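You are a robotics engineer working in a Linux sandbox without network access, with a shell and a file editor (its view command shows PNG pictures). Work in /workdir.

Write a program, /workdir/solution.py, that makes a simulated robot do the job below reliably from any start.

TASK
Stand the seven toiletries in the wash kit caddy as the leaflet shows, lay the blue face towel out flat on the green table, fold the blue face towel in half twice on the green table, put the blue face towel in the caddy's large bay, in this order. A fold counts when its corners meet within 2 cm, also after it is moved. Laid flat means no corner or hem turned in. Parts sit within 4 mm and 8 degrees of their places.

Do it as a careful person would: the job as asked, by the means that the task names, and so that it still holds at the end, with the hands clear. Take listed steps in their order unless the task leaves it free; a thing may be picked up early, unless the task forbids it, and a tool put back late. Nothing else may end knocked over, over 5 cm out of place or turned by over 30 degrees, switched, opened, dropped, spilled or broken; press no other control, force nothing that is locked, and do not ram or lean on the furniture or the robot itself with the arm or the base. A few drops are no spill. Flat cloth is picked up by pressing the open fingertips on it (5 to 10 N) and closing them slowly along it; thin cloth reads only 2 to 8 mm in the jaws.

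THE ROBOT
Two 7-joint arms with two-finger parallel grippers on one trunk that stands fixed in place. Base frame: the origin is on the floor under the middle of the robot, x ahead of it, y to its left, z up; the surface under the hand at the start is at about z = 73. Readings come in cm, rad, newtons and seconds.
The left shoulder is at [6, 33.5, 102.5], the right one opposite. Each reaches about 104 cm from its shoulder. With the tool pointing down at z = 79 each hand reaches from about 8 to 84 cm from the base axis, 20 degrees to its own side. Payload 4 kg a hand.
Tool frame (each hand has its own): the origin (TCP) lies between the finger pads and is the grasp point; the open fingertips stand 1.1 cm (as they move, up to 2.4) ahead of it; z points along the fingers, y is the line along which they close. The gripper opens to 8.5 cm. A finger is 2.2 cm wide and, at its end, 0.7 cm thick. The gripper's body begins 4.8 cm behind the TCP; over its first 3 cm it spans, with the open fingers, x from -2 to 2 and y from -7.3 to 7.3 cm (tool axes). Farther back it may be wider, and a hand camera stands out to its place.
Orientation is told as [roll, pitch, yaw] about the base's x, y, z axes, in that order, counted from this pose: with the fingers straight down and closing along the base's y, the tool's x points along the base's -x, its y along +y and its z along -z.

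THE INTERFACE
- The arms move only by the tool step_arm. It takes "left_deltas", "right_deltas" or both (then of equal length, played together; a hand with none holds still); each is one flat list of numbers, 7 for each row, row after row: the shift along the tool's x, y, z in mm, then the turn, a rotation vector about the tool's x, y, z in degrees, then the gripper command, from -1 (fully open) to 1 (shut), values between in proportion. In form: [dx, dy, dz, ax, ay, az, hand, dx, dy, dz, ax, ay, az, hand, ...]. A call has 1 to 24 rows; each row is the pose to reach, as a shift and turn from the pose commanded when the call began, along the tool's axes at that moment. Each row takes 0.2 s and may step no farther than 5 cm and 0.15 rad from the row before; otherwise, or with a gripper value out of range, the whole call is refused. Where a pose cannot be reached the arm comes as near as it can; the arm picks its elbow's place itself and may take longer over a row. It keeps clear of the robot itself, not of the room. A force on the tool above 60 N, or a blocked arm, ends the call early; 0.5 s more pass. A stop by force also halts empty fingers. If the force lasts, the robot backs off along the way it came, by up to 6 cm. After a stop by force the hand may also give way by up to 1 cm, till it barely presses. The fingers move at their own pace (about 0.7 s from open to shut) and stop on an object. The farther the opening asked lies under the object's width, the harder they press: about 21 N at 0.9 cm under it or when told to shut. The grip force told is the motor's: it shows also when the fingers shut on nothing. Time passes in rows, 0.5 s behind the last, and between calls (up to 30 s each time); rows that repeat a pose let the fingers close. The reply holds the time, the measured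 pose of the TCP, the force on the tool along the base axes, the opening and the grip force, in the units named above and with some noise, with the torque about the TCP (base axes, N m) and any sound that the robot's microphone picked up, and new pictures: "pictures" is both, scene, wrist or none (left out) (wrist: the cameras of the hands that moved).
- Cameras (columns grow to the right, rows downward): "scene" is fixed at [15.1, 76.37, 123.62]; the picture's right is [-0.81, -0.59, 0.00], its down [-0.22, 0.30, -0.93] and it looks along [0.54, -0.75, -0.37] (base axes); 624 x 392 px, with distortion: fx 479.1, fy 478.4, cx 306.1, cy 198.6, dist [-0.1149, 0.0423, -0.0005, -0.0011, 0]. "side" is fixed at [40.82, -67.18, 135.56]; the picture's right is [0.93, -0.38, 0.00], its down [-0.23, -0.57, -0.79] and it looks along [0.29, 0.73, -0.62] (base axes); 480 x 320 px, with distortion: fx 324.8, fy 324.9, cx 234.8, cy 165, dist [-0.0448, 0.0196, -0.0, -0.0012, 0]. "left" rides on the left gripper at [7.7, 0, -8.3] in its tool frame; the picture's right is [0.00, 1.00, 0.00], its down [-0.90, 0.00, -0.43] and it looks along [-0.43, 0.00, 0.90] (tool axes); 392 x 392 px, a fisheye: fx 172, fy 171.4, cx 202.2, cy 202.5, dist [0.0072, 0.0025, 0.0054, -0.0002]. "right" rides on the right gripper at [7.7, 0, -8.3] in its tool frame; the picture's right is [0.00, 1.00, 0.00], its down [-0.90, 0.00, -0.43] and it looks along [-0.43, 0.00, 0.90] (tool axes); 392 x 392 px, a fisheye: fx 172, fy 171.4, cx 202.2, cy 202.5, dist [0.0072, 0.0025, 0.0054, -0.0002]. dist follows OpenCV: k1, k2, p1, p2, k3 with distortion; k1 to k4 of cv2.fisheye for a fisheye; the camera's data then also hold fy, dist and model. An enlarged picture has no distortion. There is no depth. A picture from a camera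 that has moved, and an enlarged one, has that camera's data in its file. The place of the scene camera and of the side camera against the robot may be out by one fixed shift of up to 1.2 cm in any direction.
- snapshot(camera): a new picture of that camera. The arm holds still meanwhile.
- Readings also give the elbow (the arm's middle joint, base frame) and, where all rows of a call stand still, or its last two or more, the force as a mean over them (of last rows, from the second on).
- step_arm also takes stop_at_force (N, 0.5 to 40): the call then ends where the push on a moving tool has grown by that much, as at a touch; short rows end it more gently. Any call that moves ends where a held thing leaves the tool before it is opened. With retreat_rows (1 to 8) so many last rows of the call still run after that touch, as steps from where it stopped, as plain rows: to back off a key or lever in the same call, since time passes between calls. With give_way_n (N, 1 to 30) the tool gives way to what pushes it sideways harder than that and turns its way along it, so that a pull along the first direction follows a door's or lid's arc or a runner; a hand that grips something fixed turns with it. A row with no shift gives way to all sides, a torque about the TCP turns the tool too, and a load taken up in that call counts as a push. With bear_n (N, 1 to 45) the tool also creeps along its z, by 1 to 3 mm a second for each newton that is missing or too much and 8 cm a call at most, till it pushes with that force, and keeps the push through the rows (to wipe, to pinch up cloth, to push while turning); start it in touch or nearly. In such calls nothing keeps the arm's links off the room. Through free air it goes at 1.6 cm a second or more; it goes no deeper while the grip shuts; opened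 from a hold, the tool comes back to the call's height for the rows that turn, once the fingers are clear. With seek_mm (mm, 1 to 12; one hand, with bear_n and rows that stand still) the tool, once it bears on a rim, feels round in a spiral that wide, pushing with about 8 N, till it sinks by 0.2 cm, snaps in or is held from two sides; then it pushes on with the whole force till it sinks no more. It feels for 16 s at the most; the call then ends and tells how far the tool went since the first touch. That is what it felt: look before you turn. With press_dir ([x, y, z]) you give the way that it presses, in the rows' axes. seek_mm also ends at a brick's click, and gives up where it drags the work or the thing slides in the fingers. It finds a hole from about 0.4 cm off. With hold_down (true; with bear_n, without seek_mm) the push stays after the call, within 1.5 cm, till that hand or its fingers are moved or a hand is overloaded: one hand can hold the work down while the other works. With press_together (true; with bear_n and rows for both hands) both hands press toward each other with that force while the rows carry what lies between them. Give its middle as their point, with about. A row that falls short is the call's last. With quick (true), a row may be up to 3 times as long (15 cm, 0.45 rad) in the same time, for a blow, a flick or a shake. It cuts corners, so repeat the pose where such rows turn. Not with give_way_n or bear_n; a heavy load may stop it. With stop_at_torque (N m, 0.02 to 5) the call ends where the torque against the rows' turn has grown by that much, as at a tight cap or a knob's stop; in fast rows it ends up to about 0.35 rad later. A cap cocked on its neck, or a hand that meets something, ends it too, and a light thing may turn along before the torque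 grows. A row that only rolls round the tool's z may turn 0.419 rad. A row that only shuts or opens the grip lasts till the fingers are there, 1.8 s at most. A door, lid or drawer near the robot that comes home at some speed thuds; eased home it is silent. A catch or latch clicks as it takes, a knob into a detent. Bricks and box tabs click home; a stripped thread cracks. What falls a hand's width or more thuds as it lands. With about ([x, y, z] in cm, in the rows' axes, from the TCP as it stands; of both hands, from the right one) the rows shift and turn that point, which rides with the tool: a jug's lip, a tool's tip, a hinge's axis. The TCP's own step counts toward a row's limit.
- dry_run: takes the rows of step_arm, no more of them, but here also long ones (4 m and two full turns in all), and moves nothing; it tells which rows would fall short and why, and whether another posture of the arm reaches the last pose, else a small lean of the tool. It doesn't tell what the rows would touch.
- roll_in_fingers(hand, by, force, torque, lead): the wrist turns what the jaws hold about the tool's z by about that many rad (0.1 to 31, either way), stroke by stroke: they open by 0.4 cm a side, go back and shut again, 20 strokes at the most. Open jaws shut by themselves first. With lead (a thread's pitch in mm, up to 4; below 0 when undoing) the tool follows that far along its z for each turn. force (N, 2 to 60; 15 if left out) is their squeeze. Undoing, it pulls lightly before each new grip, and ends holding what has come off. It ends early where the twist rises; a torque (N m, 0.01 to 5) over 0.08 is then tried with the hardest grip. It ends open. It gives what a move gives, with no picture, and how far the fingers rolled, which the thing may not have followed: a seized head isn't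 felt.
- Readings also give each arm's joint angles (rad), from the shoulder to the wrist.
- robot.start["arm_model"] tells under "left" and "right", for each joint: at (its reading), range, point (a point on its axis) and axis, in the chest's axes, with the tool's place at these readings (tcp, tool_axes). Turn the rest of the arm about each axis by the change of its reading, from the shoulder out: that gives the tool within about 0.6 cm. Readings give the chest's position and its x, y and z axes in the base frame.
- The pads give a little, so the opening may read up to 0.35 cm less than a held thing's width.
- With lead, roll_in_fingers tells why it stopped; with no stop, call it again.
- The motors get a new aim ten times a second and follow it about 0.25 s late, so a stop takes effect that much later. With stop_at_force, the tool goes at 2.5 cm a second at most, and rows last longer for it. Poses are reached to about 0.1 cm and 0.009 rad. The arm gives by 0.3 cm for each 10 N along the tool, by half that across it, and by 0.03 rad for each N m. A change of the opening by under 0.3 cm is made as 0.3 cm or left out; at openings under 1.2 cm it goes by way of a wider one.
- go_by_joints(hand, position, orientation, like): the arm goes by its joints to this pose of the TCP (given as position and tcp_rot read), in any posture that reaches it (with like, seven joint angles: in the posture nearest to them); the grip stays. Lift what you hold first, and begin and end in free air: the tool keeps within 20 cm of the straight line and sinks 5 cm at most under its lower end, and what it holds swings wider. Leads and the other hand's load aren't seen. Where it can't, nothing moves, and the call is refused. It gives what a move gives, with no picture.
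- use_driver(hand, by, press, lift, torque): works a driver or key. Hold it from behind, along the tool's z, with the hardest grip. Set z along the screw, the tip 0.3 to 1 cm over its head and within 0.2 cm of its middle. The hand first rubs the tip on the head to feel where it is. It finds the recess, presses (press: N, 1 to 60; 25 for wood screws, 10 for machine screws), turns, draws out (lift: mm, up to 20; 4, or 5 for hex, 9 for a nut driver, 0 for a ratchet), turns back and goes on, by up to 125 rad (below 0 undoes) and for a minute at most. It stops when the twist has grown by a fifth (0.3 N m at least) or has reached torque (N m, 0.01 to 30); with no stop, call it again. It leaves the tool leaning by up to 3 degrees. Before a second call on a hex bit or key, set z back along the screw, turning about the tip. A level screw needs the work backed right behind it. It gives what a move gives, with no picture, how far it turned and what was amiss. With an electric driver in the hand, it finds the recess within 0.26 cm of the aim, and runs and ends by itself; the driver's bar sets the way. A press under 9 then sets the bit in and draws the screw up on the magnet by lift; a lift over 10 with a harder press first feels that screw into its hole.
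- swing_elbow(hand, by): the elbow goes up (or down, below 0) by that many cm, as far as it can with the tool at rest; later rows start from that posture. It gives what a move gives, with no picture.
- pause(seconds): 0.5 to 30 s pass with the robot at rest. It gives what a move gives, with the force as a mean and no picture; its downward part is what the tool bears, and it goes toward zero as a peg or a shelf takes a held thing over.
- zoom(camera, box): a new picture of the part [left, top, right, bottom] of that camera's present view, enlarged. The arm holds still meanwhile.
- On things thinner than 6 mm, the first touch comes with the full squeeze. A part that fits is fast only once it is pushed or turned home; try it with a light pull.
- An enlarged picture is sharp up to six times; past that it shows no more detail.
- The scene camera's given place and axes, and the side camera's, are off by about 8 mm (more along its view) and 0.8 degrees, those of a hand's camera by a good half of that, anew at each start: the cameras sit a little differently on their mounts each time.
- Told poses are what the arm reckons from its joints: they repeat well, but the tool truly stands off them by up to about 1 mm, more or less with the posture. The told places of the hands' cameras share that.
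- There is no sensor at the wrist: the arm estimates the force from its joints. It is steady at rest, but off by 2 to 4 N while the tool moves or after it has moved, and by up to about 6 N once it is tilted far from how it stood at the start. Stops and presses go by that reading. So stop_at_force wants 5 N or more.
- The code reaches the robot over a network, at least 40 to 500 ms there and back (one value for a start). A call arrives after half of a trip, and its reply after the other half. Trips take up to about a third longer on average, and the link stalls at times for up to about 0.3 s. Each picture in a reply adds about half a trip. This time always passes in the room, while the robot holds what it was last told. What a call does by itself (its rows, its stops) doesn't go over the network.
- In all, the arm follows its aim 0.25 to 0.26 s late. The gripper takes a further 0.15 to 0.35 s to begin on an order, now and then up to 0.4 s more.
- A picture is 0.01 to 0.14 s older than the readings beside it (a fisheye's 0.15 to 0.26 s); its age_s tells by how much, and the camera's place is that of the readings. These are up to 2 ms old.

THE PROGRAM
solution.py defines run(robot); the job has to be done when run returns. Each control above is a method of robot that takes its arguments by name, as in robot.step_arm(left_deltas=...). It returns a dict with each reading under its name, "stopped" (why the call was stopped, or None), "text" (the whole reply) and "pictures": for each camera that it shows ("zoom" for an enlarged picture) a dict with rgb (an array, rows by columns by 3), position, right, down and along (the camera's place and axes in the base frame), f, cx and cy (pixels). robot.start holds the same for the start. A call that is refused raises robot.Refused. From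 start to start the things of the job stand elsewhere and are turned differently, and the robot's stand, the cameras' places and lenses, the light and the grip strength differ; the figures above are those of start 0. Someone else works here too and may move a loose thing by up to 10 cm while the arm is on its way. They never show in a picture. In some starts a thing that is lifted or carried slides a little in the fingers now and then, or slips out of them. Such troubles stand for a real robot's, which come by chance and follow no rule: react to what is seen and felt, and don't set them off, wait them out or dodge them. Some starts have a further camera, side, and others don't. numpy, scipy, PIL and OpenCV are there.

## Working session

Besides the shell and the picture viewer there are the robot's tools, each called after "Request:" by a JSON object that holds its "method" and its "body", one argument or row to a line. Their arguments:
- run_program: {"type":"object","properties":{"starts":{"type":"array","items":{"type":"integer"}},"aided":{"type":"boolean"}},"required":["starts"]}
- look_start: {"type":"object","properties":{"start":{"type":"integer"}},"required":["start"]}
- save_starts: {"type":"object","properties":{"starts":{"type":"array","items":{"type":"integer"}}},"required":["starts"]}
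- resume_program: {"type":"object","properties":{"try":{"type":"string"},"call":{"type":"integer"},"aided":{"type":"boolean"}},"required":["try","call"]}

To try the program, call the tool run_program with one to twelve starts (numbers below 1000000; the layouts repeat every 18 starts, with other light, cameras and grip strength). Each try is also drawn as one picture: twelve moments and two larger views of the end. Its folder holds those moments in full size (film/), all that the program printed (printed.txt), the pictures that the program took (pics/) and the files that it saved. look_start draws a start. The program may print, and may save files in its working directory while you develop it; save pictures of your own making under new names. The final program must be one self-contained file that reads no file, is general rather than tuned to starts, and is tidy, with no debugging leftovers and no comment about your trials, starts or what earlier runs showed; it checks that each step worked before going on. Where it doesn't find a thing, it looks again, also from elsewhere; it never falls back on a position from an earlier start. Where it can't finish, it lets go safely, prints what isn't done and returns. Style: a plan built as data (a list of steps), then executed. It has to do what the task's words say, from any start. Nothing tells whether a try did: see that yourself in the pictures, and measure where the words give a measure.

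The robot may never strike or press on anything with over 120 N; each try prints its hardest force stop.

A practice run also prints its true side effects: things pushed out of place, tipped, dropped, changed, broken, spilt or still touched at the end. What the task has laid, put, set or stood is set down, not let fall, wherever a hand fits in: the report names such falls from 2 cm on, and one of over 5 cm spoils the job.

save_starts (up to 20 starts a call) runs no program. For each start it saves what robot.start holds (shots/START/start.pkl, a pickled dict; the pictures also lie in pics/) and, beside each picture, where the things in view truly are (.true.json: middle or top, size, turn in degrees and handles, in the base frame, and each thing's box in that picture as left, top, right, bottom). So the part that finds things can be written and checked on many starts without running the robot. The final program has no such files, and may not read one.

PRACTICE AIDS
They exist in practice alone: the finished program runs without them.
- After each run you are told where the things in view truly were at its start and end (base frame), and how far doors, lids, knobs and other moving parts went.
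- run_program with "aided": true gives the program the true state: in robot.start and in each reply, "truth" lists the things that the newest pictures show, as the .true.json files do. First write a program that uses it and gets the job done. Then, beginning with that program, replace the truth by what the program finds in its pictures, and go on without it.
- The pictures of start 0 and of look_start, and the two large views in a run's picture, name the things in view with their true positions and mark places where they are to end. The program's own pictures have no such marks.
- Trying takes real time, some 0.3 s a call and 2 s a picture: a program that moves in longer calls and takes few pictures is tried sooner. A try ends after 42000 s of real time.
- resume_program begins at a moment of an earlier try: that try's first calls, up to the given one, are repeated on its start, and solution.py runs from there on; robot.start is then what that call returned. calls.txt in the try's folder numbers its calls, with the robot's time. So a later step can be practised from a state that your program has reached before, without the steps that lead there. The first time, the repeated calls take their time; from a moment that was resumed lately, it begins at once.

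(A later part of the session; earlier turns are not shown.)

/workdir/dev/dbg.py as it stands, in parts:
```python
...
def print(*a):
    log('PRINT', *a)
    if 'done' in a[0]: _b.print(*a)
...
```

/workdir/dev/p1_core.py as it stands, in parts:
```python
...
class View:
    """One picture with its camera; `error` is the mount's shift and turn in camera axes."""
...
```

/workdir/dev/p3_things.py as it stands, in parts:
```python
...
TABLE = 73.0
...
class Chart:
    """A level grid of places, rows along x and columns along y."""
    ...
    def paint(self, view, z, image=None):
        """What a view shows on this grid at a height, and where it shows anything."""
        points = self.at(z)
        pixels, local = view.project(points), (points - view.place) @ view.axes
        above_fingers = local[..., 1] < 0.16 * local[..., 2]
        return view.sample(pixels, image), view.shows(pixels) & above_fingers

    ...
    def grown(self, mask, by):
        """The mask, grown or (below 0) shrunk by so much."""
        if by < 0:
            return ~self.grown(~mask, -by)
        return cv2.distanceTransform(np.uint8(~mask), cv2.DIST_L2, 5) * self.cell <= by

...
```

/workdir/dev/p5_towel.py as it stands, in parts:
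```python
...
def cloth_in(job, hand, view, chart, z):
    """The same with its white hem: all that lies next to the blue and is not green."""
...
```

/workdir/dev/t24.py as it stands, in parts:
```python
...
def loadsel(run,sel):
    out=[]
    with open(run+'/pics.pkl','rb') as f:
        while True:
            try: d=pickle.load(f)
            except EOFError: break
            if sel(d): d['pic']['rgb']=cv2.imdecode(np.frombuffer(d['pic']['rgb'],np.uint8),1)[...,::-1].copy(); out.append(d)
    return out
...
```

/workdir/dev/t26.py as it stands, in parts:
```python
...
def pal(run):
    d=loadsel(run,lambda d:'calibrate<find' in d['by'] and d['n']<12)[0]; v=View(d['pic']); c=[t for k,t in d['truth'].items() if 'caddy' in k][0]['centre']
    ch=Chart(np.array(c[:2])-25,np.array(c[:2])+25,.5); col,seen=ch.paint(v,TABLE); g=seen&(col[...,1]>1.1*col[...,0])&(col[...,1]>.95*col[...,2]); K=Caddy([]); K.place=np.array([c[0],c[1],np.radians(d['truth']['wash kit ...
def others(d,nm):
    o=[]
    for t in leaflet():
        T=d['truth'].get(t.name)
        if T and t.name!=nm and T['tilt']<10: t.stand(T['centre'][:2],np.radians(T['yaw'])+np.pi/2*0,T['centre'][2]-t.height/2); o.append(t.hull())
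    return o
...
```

```bash
cd /workdir && cat dev/p3_*.py
```

```text
# ---------------------------------------------------------------- the things of the job

TABLE = 73.0
FLOOR = TABLE + 0.4
RIM = TABLE + 2.4
CAP = 1.4
CADDY_SIZE = (28.2, 19.8)
BAY_MIDDLE, BAY_SIZE = (4.8, 0.0), (17.4, 18.6)
TABLE_GREEN = np.array([0.76, 1.0, 0.89])
COLOURS = {  # hue, how far it may differ, least saturation
    "green": (140, 22, 0.45), "pink": (322, 22, 0.18), "blue": (217, 11, 0.55), "orange": (32, 16, 0.45),
    "purple": (260, 24, 0.25), "red": (2, 16, 0.42), "towel": (200, 14, 0.38), "table": (152, 26, 0.17)}


class Toiletry:
    """A bottle or a box. Its own axes: x along its width, z up from the middle of its foot."""

    def __init__(self, name, colour, size, socket):
        self.name, self.colour, self.size, self.socket = name, colour, np.array(size), socket
        self.height = size[2]
        self.round = name.endswith("bottle")
        self.top_colour = "white" if self.round else colour
        self.foot, self.axes = None, np.eye(3)
        self.likely, self.patches, self.stowed = [], [], False

    def has_fallen(self):
        return self.axes[2, 2] < 0.98

    def middle(self):
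        return self.foot + self.axes[:, 2] * self.height / 2

    def level_side(self):
        """Which of its own x and y lies level, when it has fallen over."""
        return int(np.abs(self.axes[2, :2]).argmin())

    def lying_width(self):
        return self.size[0 if self.round else self.level_side()]

    def section(self, z, scale=1.0, play=0.0):
        if self.round:
            return ring([0.0, 0.0, z], scale * self.size[0] / 2 + play)
        return rectangle([0.0, 0.0, z], scale * self.size[:2] + 2 * play)

    def top(self):
        return self.section(self.height, 0.745) if self.round else self.section(self.height, play=-0.02)

    def outline(self, eye):
        """Its clear edges, seen from a point above and beside it, in its own axes."""
        def facing(section):
            return ((eye - section[:, 0]) * np.cross(section[:, 1], UP)).sum(1) > 0

        base, front = self.section(0.03), facing(self.section(0.0))
        edges = [self.top(), base[front], base[front]]
        if self.round:
            edges.append(self.section(self.height - CAP, 0.75)[front])
        for index in np.flatnonzero(front != np.roll(front, 1)):
            low = (base[index - 1, 0] + base[index, 0]) / 2
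            if not self.round:
                low[:2] = np.sign(low[:2]) * self.size[:2] / 2
            edges.append(stroke(low, low + UP * (self.height - 3.0), 12))
        return np.vstack(edges)

    def face(self, eye):
        """Points all over the side that is turned toward a point, in its own axes."""
        across, z = (grid.ravel() for grid in np.meshgrid(np.linspace(-1, 1, 17), np.arange(0.25, self.height - 0.3, 0.1)))
        if self.round:
            radius = self.size[0] / 2 * np.interp(self.height - z, [CAP, CAP + 0.5, CAP + 1.3], [0.74, 0.88, 1.0])
            return np.vstack([radius * heading(angle_of(eye) + 0.85 * across), z]).T
        front = np.eye(2)[np.abs(eye[:2]).argmax()] * np.sign(eye[:2])
        return np.column_stack([(front + 0.8 * np.outer(across, left_of(front))) * self.size[:2] / 2, z])

    def hull(self):
        """Points all round it, where it now is."""
        rounds = [self.section(z)[:, 0] for z in np.linspace(0.0, self.height, 7)]
        if not self.round:
            rounds.append(block([0, 0, self.height / 2], self.size / 2))
        return np.vstack(rounds) @ self.axes.T + self.foot

    def skin(self):
        """Points on the edges of its coloured part, in its own axes."""
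        if self.round:
            rings = ((0.0, 0.88), (0.4, 0.96), (self.height - CAP - 1.3, 0.96), (self.height - CAP - 0.1, 0.54))
            return np.vstack([self.section(z, scale)[::2, 0] for z, scale in rings])
        grid = lattice((0.25, 0.5, 0.25), (2, 1, 2))
        return (grid[(np.abs(grid) == 0.5).sum(1) > 1] + 0.5 * UP) * self.size

    def stand(self, xy, yaw=0.0, z=TABLE):
        self.foot, self.axes = np.array([xy[0], xy[1], z]), turned([0.0, 0.0, yaw])

    def set_middle(self, middle, axes):
        self.foot, self.axes = middle - axes[:, 2] * self.height / 2, axes


def lying_axes(yaw, side):
    """The axes of a thing that lies flat with its top toward yaw, and with its x (side 0) or its y level."""
    along = np.append(heading(yaw), 0.0)
    return np.column_stack([UP, np.cross(along, UP), along] if side else [np.cross(UP, along), UP, along])


def leaflet():
    """The toiletries in the leaflet's order, each with its socket in the caddy's axes."""
    return [Toiletry("shampoo bottle", "green", (2.8, 2.8, 8.8), (-6.9, 6.6)),
            Toiletry("cologne bottle", "pink", (2.8, 2.8, 8.8), (-6.9, 2.1)),
            Toiletry("mouthwash bottle", "blue", (3.3, 3.3, 7.8), (-6.9, -2.4)),
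            Toiletry("lotion bottle", "orange", (2.4, 2.4, 8.0), (-6.9, -6.8)),
            Toiletry("soap box", "purple", (5.0, 2.2, 7.2), (-12.1, 5.6)),
            Toiletry("talc box", "white", (3.8, 2.2, 7.6), (-12.1, -6.0)),
            Toiletry("toothpaste box", "red", (3.0, 2.4, 10.5), (-12.1, -0.6))]


class Caddy:
    """Its own axes: x from the sockets toward the large bay, the origin in its middle."""

    def __init__(self, toiletries):
        self.toiletries = toiletries
        self.place, self.known = np.zeros(3), False

    def set_at(self, place):
        """Notes a new place for it and for what stands in it."""
        self.place, self.known = place, True
        for thing in self.toiletries:
            if thing.stowed:
                thing.stand(self.at(thing.socket), place[2] + np.pi / 2, FLOOR)

    def at(self, spot, z=RIM):
        return np.append(self.place[:2] + turned([0, 0, self.place[2]])[:2, :2] @ spot, z)

    def own(self, points):
        return (np.asarray(points)[..., :2] - self.place[:2]) @ turned([0, 0, self.place[2]])[:2, :2]

    def covers(self, points, margin=0.0):
        return (np.abs(self.own(points)) < np.array(CADDY_SIZE) / 2 + margin).all(-1)

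    def in_bay(self, points, margin=0.0):
        return (np.abs(self.own(points) - BAY_MIDDLE) < np.array(BAY_SIZE) / 2 + margin).all(-1)

    def levels(self, xy):
        """The heights at which a thing might rest there."""
        return [FLOOR] if self.in_bay(xy) else [RIM, FLOOR] if self.covers(xy) else [TABLE]

    def hull(self):
        """Points all over its deck and the tops of its walls."""
        spots = lattice(np.array(CADDY_SIZE) / 96, (48, 48))
        spots = spots[(np.abs(spots - BAY_MIDDLE) > np.array(BAY_SIZE) / 2 - 0.1).any(1)]
        return spots[::3] @ turned([0, 0, self.place[2]]).T[:2] + self.at((0.0, 0.0))

    def sockets(self, toiletries):
        return [reverse(placed(thing.section(0.0, play=0.09), [*thing.socket, 0.0], turned([0, 0, np.pi / 2])))
                for thing in toiletries]

    def edges(self):
        """The rims of the empty sockets and of the deck round them."""
        near, far, half = -CADDY_SIZE[0] / 2, BAY_MIDDLE[0] - BAY_SIZE[0] / 2, CADDY_SIZE[1] / 2
        deck = rectangle([(near + far) / 2, 0.0, 0.0], (far - near, 2 * half), 16, 1.0)
        return np.vstack([deck, *self.sockets(thing for thing in self.toiletries if not thing.stowed)])

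    def laid(self, outline, place=None):
        x, y, yaw = self.place if place is None else place
        return placed(outline, [x, y, RIM], turned([0.0, 0.0, yaw]))

    def stencil(self, yaw, cell):
        """How the caddy looks from above: light, with darker sockets, on a dark ground."""
        half = int(19 / cell)
        image = np.zeros((2 * half + 1,) * 2, np.float32)
        shapes = [(rectangle([0, 0, 0], CADDY_SIZE, spare=0.0), 1.0),
                  *((socket, 0.0) for socket in self.sockets(self.toiletries))]
        for outline, value in shapes:
            cells = self.laid(outline, (0.0, 0.0, yaw))[:, 0, 1::-1] / cell + half
            cv2.fillPoly(image, [np.int32(np.round(cells * 16))], value, shift=4)
        return image


class Chart:
    """A level grid of places, rows along x and columns along y."""

    def __init__(self, low, high, cell):
        self.low, self.cell = np.array(low, float), cell
        self.xy = np.dstack(np.meshgrid(*(np.arange(a, b, cell) for a, b in zip(low, high)), indexing="ij"))

    def at(self, z):
        return np.dstack([self.xy, np.full(self.xy.shape[:2], z)])

    def paint(self, view, z, image=None):
        """What a view shows on this grid at a height, and where it shows anything."""
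        points = self.at(z)
        pixels, local = view.project(points), (points - view.place) @ view.axes
        above_fingers = local[..., 1] < 0.16 * local[..., 2]
        return view.sample(pixels, image), view.shows(pixels) & above_fingers

    def blurred(self, image, radius):
        return cv2.GaussianBlur(np.float32(image), (0, 0), radius / self.cell)

    def grown(self, mask, by):
        """The mask, grown or (below 0) shrunk by so much."""
        if by < 0:
            return ~self.grown(~mask, -by)
        return cv2.distanceTransform(np.uint8(~mask), cv2.DIST_L2, 5) * self.cell <= by

    def value(self, image, xy):
        """The image's values at places."""
        return ndimage.map_coordinates(np.float32(image), np.moveaxis((xy - self.low) / self.cell, -1, 0), order=1)

    def peaks(self, scores, count, apart):
        scores = scores.copy()
        for _ in range(count):
            index = np.unravel_index(scores.argmax(), scores.shape)
            yield self.xy[index], float(scores[index])
            scores[np.linalg.norm(self.xy - self.xy[index], axis=2) < apart] = -np.inf


class Palette:
    """Tells colours apart, with the camera's cast taken out by the green of the table."""

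    def __init__(self, table_colour=TABLE_GREEN):
        self.gain = np.float32(TABLE_GREEN * table_colour[1] / table_colour)

    def match(self, view, colour):
        """An image that tells, from 0 to 1, where the view has that colour."""
        rgb = cv2.GaussianBlur(np.float32(view.rgb), (0, 0), 0.6)
        burnt_out, glaring = np.clip((rgb.min(2, keepdims=True) - 215) / 30, 0, 1), rgb.max(2) > 240
        rgb = rgb * (self.gain + burnt_out * (1 - self.gain)) / 255
        hue, saturation, value = np.moveaxis(cv2.cvtColor(rgb, cv2.COLOR_RGB2HSV), -1, 0)
        if colour == "white":
            bright = np.clip(1.1 * np.median(value), 0.3, 0.45)
            return np.clip((0.2 - saturation) / 0.06, 0, 1) * np.clip((value - bright) / 0.12, 0, 1)
        middle, width, least = COLOURS[colour]
        return (np.clip(3 - 3 * np.abs(wrapped(hue - middle, 360)) / (1.2 * width + 18 * glaring), 0, 1)
                * np.clip((saturation - least) / 0.1 + 0.5, 0, 1) * (value > 0.12))


def spot_caddy(caddy, view):
    """The caddy's rough place in a wide picture, and how well it matches."""
    chart = Chart((10, -75), (105, 45), 0.3)
    colours, seen = chart.paint(view, RIM)
    light = colours.min(2)
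    light = np.where(seen, light, np.median(light[seen])).astype(np.float32)
    light = chart.blurred(light, 0.2) - 0.8 * chart.blurred(light, 2.5)
    best = (-1.0, None)
    for yaw in np.arange(-np.pi, np.pi, 0.04):
        stencil = caddy.stencil(yaw, chart.cell)
        stencil = chart.blurred(stencil, 0.2) - 0.8 * chart.blurred(stencil, 2.5)
        _, score, _, (column, row) = cv2.minMaxLoc(cv2.matchTemplate(light, stencil, cv2.TM_CCOEFF_NORMED))
        if score > best[0]:
            best = (score, np.append(chart.xy[row + len(stencil) // 2, column + len(stencil) // 2], yaw))
    return best[1], best[0]


def standing_scores(thing, views, chart, palette):
    """For each place, how much the views look as if the thing stood there."""
    tops, bodies, shadows, counts = [], [], [], []
    radius = 0.37 * thing.size[0] if thing.round else 0.5 * thing.size[1]
    for view in views:
        colour = palette.match(view, thing.colour)
        top, seen = chart.paint(view, TABLE + thing.height, palette.match(view, thing.top_colour))
        tops.append(seen * (chart.blurred(top, 0.6 * radius) - 0.7 * chart.blurred(top, 1.2 * thing.size[0])))
        column = [chart.paint(view, TABLE + z, colour)[0] for z in np.linspace(1, thing.height - 1.5, 4)]
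        bodies.append(seen * chart.blurred(np.mean(column, 0), 0.5 * thing.size[1]))
        shadows.append(np.where(seen, top, 1.0))
        counts.append(seen)
    count = np.maximum(np.sum(counts, 0), 1.5)
    common = chart.blurred(np.min(shadows, 0) * np.any(counts, 0), 1.2)
    around = np.max([np.roll(common, np.round(5.5 * heading(angle) / chart.cell).astype(int), (0, 1))
                     for angle in np.arange(0, 2 * np.pi, 0.5)], 0)
    return np.maximum(np.sum(tops, 0) / count, 0) * np.sqrt(np.sum(bodies, 0) / count) * (1 - 0.85 * around)


def colour_scores(thing, views, chart, palette):
    """For each place, how much the views agree that the thing's colour lies there."""
    colours, seen = zip(*(chart.paint(view, TABLE + 1.8, palette.match(view, thing.colour)) for view in views))
    return chart.blurred(np.sum(np.multiply(colours, seen), 0) / np.maximum(np.sum(seen, 0), 1.5), 1.0)


def edges_in(chart, view, z, width):
    """From 0 to 1, where on a chart a view shows steps of colour."""
    colours = chart.blurred(chart.paint(view, z)[0], chart.cell)
    slope = np.linalg.norm(np.gradient(colours, axis=(0, 1)), axis=(0, 3))
    return chart.blurred(np.minimum(slope, 8.0) / 8.0, width)


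def best_placing(chart, border, yaws, rate):
    """Tries all places and yaws of a figure. rate(mean) scores them by mean(image, the figure's points).

    Returns the best x, y and yaw, and all that `rate` gives there; its first item is the score.
    """
    half, best = int(border / chart.cell), None
    rows, columns = np.array(chart.xy.shape[:2]) - 2 * half
    for yaw in yaws:
        def mean(image, points):
            cells = np.round(points[:, :2] @ turned([0, 0, yaw])[:2, :2].T / chart.cell).astype(int) + half
            return np.mean([image[a:a + rows, b:b + columns] for a, b in cells], 0)

        rated = np.array(rate(mean))
        row, column = np.unravel_index(rated[0].argmax(), (rows, columns))
        if best is None or rated[0, row, column] > best[1][0]:
            best = np.append(chart.xy[row + half, column + half], yaw), rated[:, row, column]
    return best


def fit_lying(thing, view, palette, xy, z, search):
    """Fits a pale box, lying flat near a place, to the edges in a view. Returns its middle and axes, or None."""
    chart, fits = Chart(xy - search - 6.5, xy + search + 6.5, 0.12), []
    for side in (0, 1):
        top = z + thing.size[1 - side]
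        edges, colour = edges_in(chart, view, top, 0.14), chart.paint(view, top, palette.match(view, thing.colour))[0]
        border = rectangle(np.zeros(3), (thing.height, thing.size[side]), 7, 0.4)[:, 0]

        def rate(mean):
            sides = [mean(edges, points) for points in np.split(border, 4)]
            merits = np.mean(sides, 0), mean(colour, border * [0.8, 0.6, 0.0]), np.min(sides, 0)
            return sum(merits), *merits

        found, rated = best_placing(chart, 6.5, np.arange(0, np.pi, 0.05), rate)
        log('fit_lying',thing.name,side,found,rated)  #DBG
        if (rated[1:] > [0.4, 0.5, 0.33]).all():
            fits.append((rated[0], np.append(found[:2], (z + top) / 2), lying_axes(found[2], side)))
    return max(fits, key=lambda fit: fit[0])[1:] if fits else None


def patch_in(view, palette, colour, xy):
    """The pixels of the largest patch of a colour round a place, and their size there."""
    scale = (np.append(xy, RIM) - view.place) @ view.axes[:, 2] / view.focal[0]
    near = view.covered_by([block([*xy, RIM + 2.5], [6.5, 6.5, 5.0])])
    mask = ndimage.binary_opening(palette.match(view, colour) * near > 0.45)
    mask &= largest(ndimage.binary_dilation(mask, iterations=int(0.5 / scale) + 1))
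    return np.argwhere(mask)[:, ::-1], scale


def fit_fallen(thing, views, palette, xy):
    """Fits a coloured thing, in any pose near a place, to how far its colour reaches all ways in several views.

    Returns its middle and axes, or None.
    """
    ways, skin, reaches = heading(np.arange(20) * np.pi / 10), thing.skin(), []
    for view in views:
        pixels, scale = patch_in(view, palette, thing.colour, xy)
        if len(pixels) * scale ** 2 > 2.0:
            reaches.append((view, (pixels @ ways).max(0) + 0.5, scale))
    if len(reaches) < 2:
        return None
    centre, chance, count = skin.mean(0), np.random.default_rng(0), 900
    middles = np.append(xy, RIM + 1.0) + chance.normal(size=(count, 3))
    turns = Rotation.from_quat(chance.normal(size=(count, 4))).as_matrix()
    for spread in np.geomspace(0.8, 0.02, 36):
        middles = middles + chance.normal(size=(count, 3)) * spread
        turns = turned(chance.normal(size=(count, 3)) * spread * 0.4) @ turns
        points = (skin - centre) @ np.swapaxes(turns, 1, 2) + middles[:, None]
        misses = np.hstack([((view.project(points) @ ways).max(1) - reach) * scale for view, reach, scale in reaches])
        costs = np.log1p(np.abs(misses) / 0.2).mean(1) + 0.3 * np.maximum(TABLE - points[..., 2].min(1), 0)
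        fittest = np.argsort(costs)[:count // 5].repeat(5)
        middles, turns = middles[fittest], turns[fittest]
        turns[1::5] *= [1, -1, -1]
    log('fit_fallen',thing.name,middles[0],turns[0][:,2],round(costs.min(),3))  #DBG
    axes = turns[0]
    if thing.round:
        level = unit(np.cross(UP, axes[:, 2]))
        axes = np.column_stack([level, np.cross(axes[:, 2], level), axes[:, 2]])
    return (middles[0] + axes[:, 2] * (thing.height / 2 - centre[2]), axes) if costs.min() < 1.0 else None


def band_at_foot(thing, view):
    """How much darker a view shows a box's face at its foot, where its dark band belongs, than farther up."""
    toward_eye = np.sign((view.place - thing.foot) @ thing.axes[:, 1])

    def light(low, high):
        points = [(x * thing.size[0], toward_eye * thing.size[1] / 2, z)
                  for x in np.linspace(-0.42, 0.42, 9) for z in np.linspace(low, high, 5)]
        return np.log(np.median(view.sample(view.project(np.array(points) @ thing.axes.T + thing.foot)).max(1)) + 10)

    facing = abs(unit(view.place - thing.middle()) @ thing.axes[:, 1])
    return (light(2.1, 2.9) - light(0.25, 0.9)) * facing


def fit_standing(thing, view, palette, xy, z=TABLE, search=2.5):
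    """Fits the thing's top near a place. Returns x, y and yaw, or None if it does not stand there."""
    chart = Chart(np.array(xy) - search - 4, np.array(xy) + search + 4, 0.06)
    edges, rim = edges_in(chart, view, z + thing.height, 0.08), thing.top()[:, 0]
    lid = chart.paint(view, z + thing.height, palette.match(view, thing.top_colour))[0]
    rough, _ = best_placing(chart, 4.0, [0.0] if thing.round else np.arange(0, np.pi, 0.06),
                            lambda mean: [mean(edges, rim) + mean(lid - edges, 0.6 * rim) - 0.3 * mean(lid, 1.25 * rim)])
    found, share = fit_outlines(
        lambda p: [(view, placed(thing.top(), [p[0], p[1], z], turned([0, 0, p[2]])))],
        rough, (0.2, 0.12), spread=(1, 1, 0.01 if thing.round else 1))
    log('fit_standing',thing.name,found,round(share,2))  #DBG
    fits = share > (0.45 if thing.round else 0.6)
    return found if fits and shows_colours(thing, view, palette, [*found[:2], z], found[2]) else None


def shows_colours(thing, view, palette, foot, yaw):
    """Whether the view has the thing's colours where it would stand."""
    def share(points, colour):
        return view.sample(view.project(points @ turned([0, 0, yaw]).T + foot), palette.match(view, colour)).mean()

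    body = np.vstack([thing.section(thing.height - depth, 0.93)[:, 0] for depth in (2.7, 4.0)])
    log('colours',round(share(thing.top()[:, 0] * [0.7, 0.7, 1], thing.top_colour),2),round(share(body, thing.colour),2))  #DBG
    return (share(thing.top()[:, 0] * [0.7, 0.7, 1], thing.top_colour) > 0.65
            and (not thing.round or share(body, thing.colour) > 0.06))


def still_stands(thing, view, palette):
    """Whether a close view shows the thing's top where it was measured."""
    top = placed(thing.top(), thing.foot, thing.axes)
    _, share = fit_outlines(lambda p: [(view, placed(top, [*p, 0.0], np.eye(3)))], (0, 0), (0.3, 0.12), spread=(1, 1))
    inside = (top[:, 0] + top[:, 0].mean(0)) / 2
    log('still',round(share,2),view.sample(view.project(inside), palette.match(view, "table")).mean())  #DBG
    return share > 0.45 and view.sample(view.project(inside), palette.match(view, "table")).mean() < 0.6


def fit_gripped(thing, view):
    """The foot of a thing that stands between the closed fingers, as the hand's camera sees it."""
    outline = placed(thing.outline((view.place - thing.foot) @ thing.axes), thing.foot, thing.axes)
    shifts = lattice((0.02, 0.02, 0.0), (15, 15, 0))
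    scores = sharpness(view, outline, outline[:, 0] + shifts[:, None])
    return thing.foot + shifts[np.argmax(scores - 0.25 * np.linalg.norm(shifts, axis=1))]


def print_of(view, points):
    """The fine pattern, such as lettering, that a view shows at the points; scaled to unit length."""
    scale = np.linalg.norm(points.reshape(-1, 3)[0] - view.place) / view.focal[0]
    image = np.sqrt(np.float32(view.rgb)).mean(2)
    image = cv2.GaussianBlur(image, (0, 0), 0.04 / scale) - cv2.GaussianBlur(image, (0, 0), 0.13 / scale)
    values = np.tanh(view.sample(view.project(points), image) / 0.5)
    return values / np.linalg.norm(values, axis=-1, keepdims=True)
```

```bash
cd /workdir/dev && cat > t29.py <<'EOF'
from t26 import *
import types
for run in sorted(glob.glob('/workdir/runs/01[345]_start*'))[::-1]:
    s=int(run[-3:])
    D=loadsel(run,lambda d:d['by'].startswith('_note<find_towel') and d['kind']=='zoom')[:1]
    if not D: continue
    d=D[0]; v=View(d['pic'],d['err']['right']); P=pal(run); T=d['truth']; x,y=T['wash kit caddy']['centre'][:2]
    job=types.SimpleNamespace(palettes={'right':P},others=lambda:others(d,''))
    chart=Chart((22,y+4),(98,y+68),.25); cloth,_=cloth_in(job,'right',v,chart,TABLE)
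    col,seen=chart.paint(v,TABLE)
    around=chart.grown(cloth,5)&~chart.grown(cloth,1.5)&seen
    m=np.median(col[around],0); c=np.float32(col*P.gain/255)
    hsv=cv2.cvtColor(c,cv2.COLOR_RGB2HSV)[around]
    print(s,m,P.gain,np.percentile(hsv,[10,50,90],axis=0).T.ravel())
EOF
python3 t29.py; grep -n "Palette(" p4*.py
```

```text
245 [ 74.93 103.28  89.34] [1.03 1.   1.  ] [143.37 148.54 153.15   0.23   0.25   0.27   0.36   0.41   0.46]
244 [ 76.18 104.91  91.42] [1.   1.   0.98] [142.41 147.78 152.     0.25   0.27   0.29   0.34   0.41   0.52]
243 [59.66 81.19 72.04] [1.01 1.   0.94] [134.55 140.49 149.99   0.24   0.25   0.27   0.26   0.32   0.42]
242 [ 76.9  108.2   95.96] [1.05 1.   0.96] [142.71 146.3  150.92   0.24   0.25   0.27   0.38   0.42   0.5 ]
241 [ 83.06 123.09 111.49] [1.07 1.   0.94] [145.17 147.82 153.43   0.25   0.27   0.28   0.42   0.48   0.59]
240 [ 75.43 103.86  86.97] [1.02 1.   1.  ] [136.22 142.81 148.98   0.23   0.25   0.26   0.36   0.41   0.46]
239 [ 84.37 123.84 112.47] [1.08 1.   0.95] [146.91 148.82 153.17   0.24   0.26   0.27   0.39   0.49   0.58]
238 [59.12 83.97 70.43] [1.03 1.   1.05] [150.13 153.52 157.7    0.25   0.26   0.29   0.28   0.33   0.38]
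237 [61.48 87.81 78.69] [1.02 1.   0.94] [141.09 145.87 148.98   0.26   0.28   0.29   0.28   0.34   0.38]
236 [58.15 79.74 65.86] [1.07 1.   0.99] [118.65 132.36 144.18   0.21   0.23   0.25   0.27   0.31   0.41]
235 [63.38 91.69 79.79] [1.04 1.   1.02] [148.69 154.86 158.89   0.26   0.27   0.29   0.3    0.36   0.46]
234 [60.75 87.67 79.09] [1.04 1.   0.94] [145.76 148.39 151.03   0.26   0.28   0.3    0.31   0.34   0.39]
227 [ 73.31 104.49  91.47] [1.11 1.   1.03] [149.47 154.15 156.93   0.21   0.22   0.25   0.36   0.41   0.52]
226 [67.28 98.12 91.43] [1.06 1.   0.91] [144.82 147.8  151.49   0.25   0.26   0.28   0.34   0.38   0.46]
225 [ 76.66 108.73  91.67] [1.05 1.   1.02] [140.19 147.22 152.12   0.24   0.25   0.27   0.37   0.43   0.5 ]
224 [ 75.75 111.86 104.24] [1.08 1.   0.91] [143.18 146.17 150.56   0.25   0.26   0.28   0.4    0.44   0.51]
223 [56.   76.09 65.44] [0.99 1.   0.93] [129.19 137.97 147.41   0.26   0.27   0.29   0.27   0.3    0.39]
222 [62.59 89.54 78.23] [1.1 1.  1. ] [140.34 149.06 152.74   0.21   0.23   0.25   0.31   0.35   0.4 ]
221 [68.19 98.28 90.69] [1.07 1.   0.93] [141.31 146.71 152.08   0.24   0.25   0.27   0.33   0.39   0.46]
220 [ 76.25 109.04  97.  ] [1.07 1.   0.98] [144.73 148.2  152.79   0.23   0.24   0.26   0.37   0.43   0.52]
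219 [ 92.16 122.44 104.42] [0.98 1.   1.  ] [142.09 146.73 149.53   0.24   0.25   0.27   0.38   0.48   0.54]
218 [ 78.34 117.   106.47] [1.09 1.   0.95] [146.2  150.2  153.29   0.24   0.26   0.29   0.4    0.46   0.55]
217 [54.97 78.51 67.56] [1.06 1.   0.96] [131.26 139.39 144.1    0.24   0.25   0.27   0.26   0.31   0.34]
216 [67.34 92.72 80.25] [0.99 1.   0.97] [142.64 145.28 147.86   0.26   0.28   0.3    0.33   0.36   0.42]
209 [60.06 86.51 78.92] [1.13 1.   0.93] [128.57 140.86 148.51   0.2    0.22   0.23   0.32   0.34   0.37]
208 [ 81.57 118.88 106.53] [1.01 1.   1.02] [160.31 163.34 166.78   0.28   0.3    0.32   0.42   0.47   0.6 ]
207 [ 87.84 130.3  117.56] [1.06 1.   0.94] [146.02 148.86 152.08   0.26   0.28   0.3    0.41   0.51   0.58]
206 [ 75.39 103.32  88.41] [1.03 1.   1.  ] [138.48 148.55 157.58   0.23   0.25   0.28   0.31   0.41   0.52]
204 [69.   98.59 88.  ] [1.08 1.   0.97] [143.79 147.82 152.57   0.22   0.24   0.25   0.33   0.39   0.45]
203 [62.22 91.94 83.61] [1.1  1.   0.96] [147.83 152.64 156.79   0.24   0.25   0.28   0.28   0.36   0.51]
202 [ 84.24 120.77 103.73] [1.11 1.   1.01] [136.69 144.37 152.85   0.21   0.23   0.24   0.39   0.47   0.61]
201 [68.69 92.19 79.99] [1.02 1.   0.97] [131.17 140.8  147.25   0.22   0.24   0.25   0.31   0.36   0.44]
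200 [52.9  75.84 67.93] [1.03 1.   0.94] [142.61 147.95 153.12   0.25   0.28   0.31   0.25   0.3    0.38]
199 [55.92 83.4  75.91] [1.02 1.   0.97] [153.85 157.48 159.9    0.29   0.3    0.32   0.24   0.33   0.39]
198 [64.91 93.93 86.44] [1.09 1.   0.97] [144.9  153.05 161.31   0.22   0.24   0.26   0.3    0.37   0.54]
16:        self.palettes = {hand: Palette() for hand in HANDS}
84:    job.palettes[hand] = Palette(np.median(colours[greenish], 0))
```

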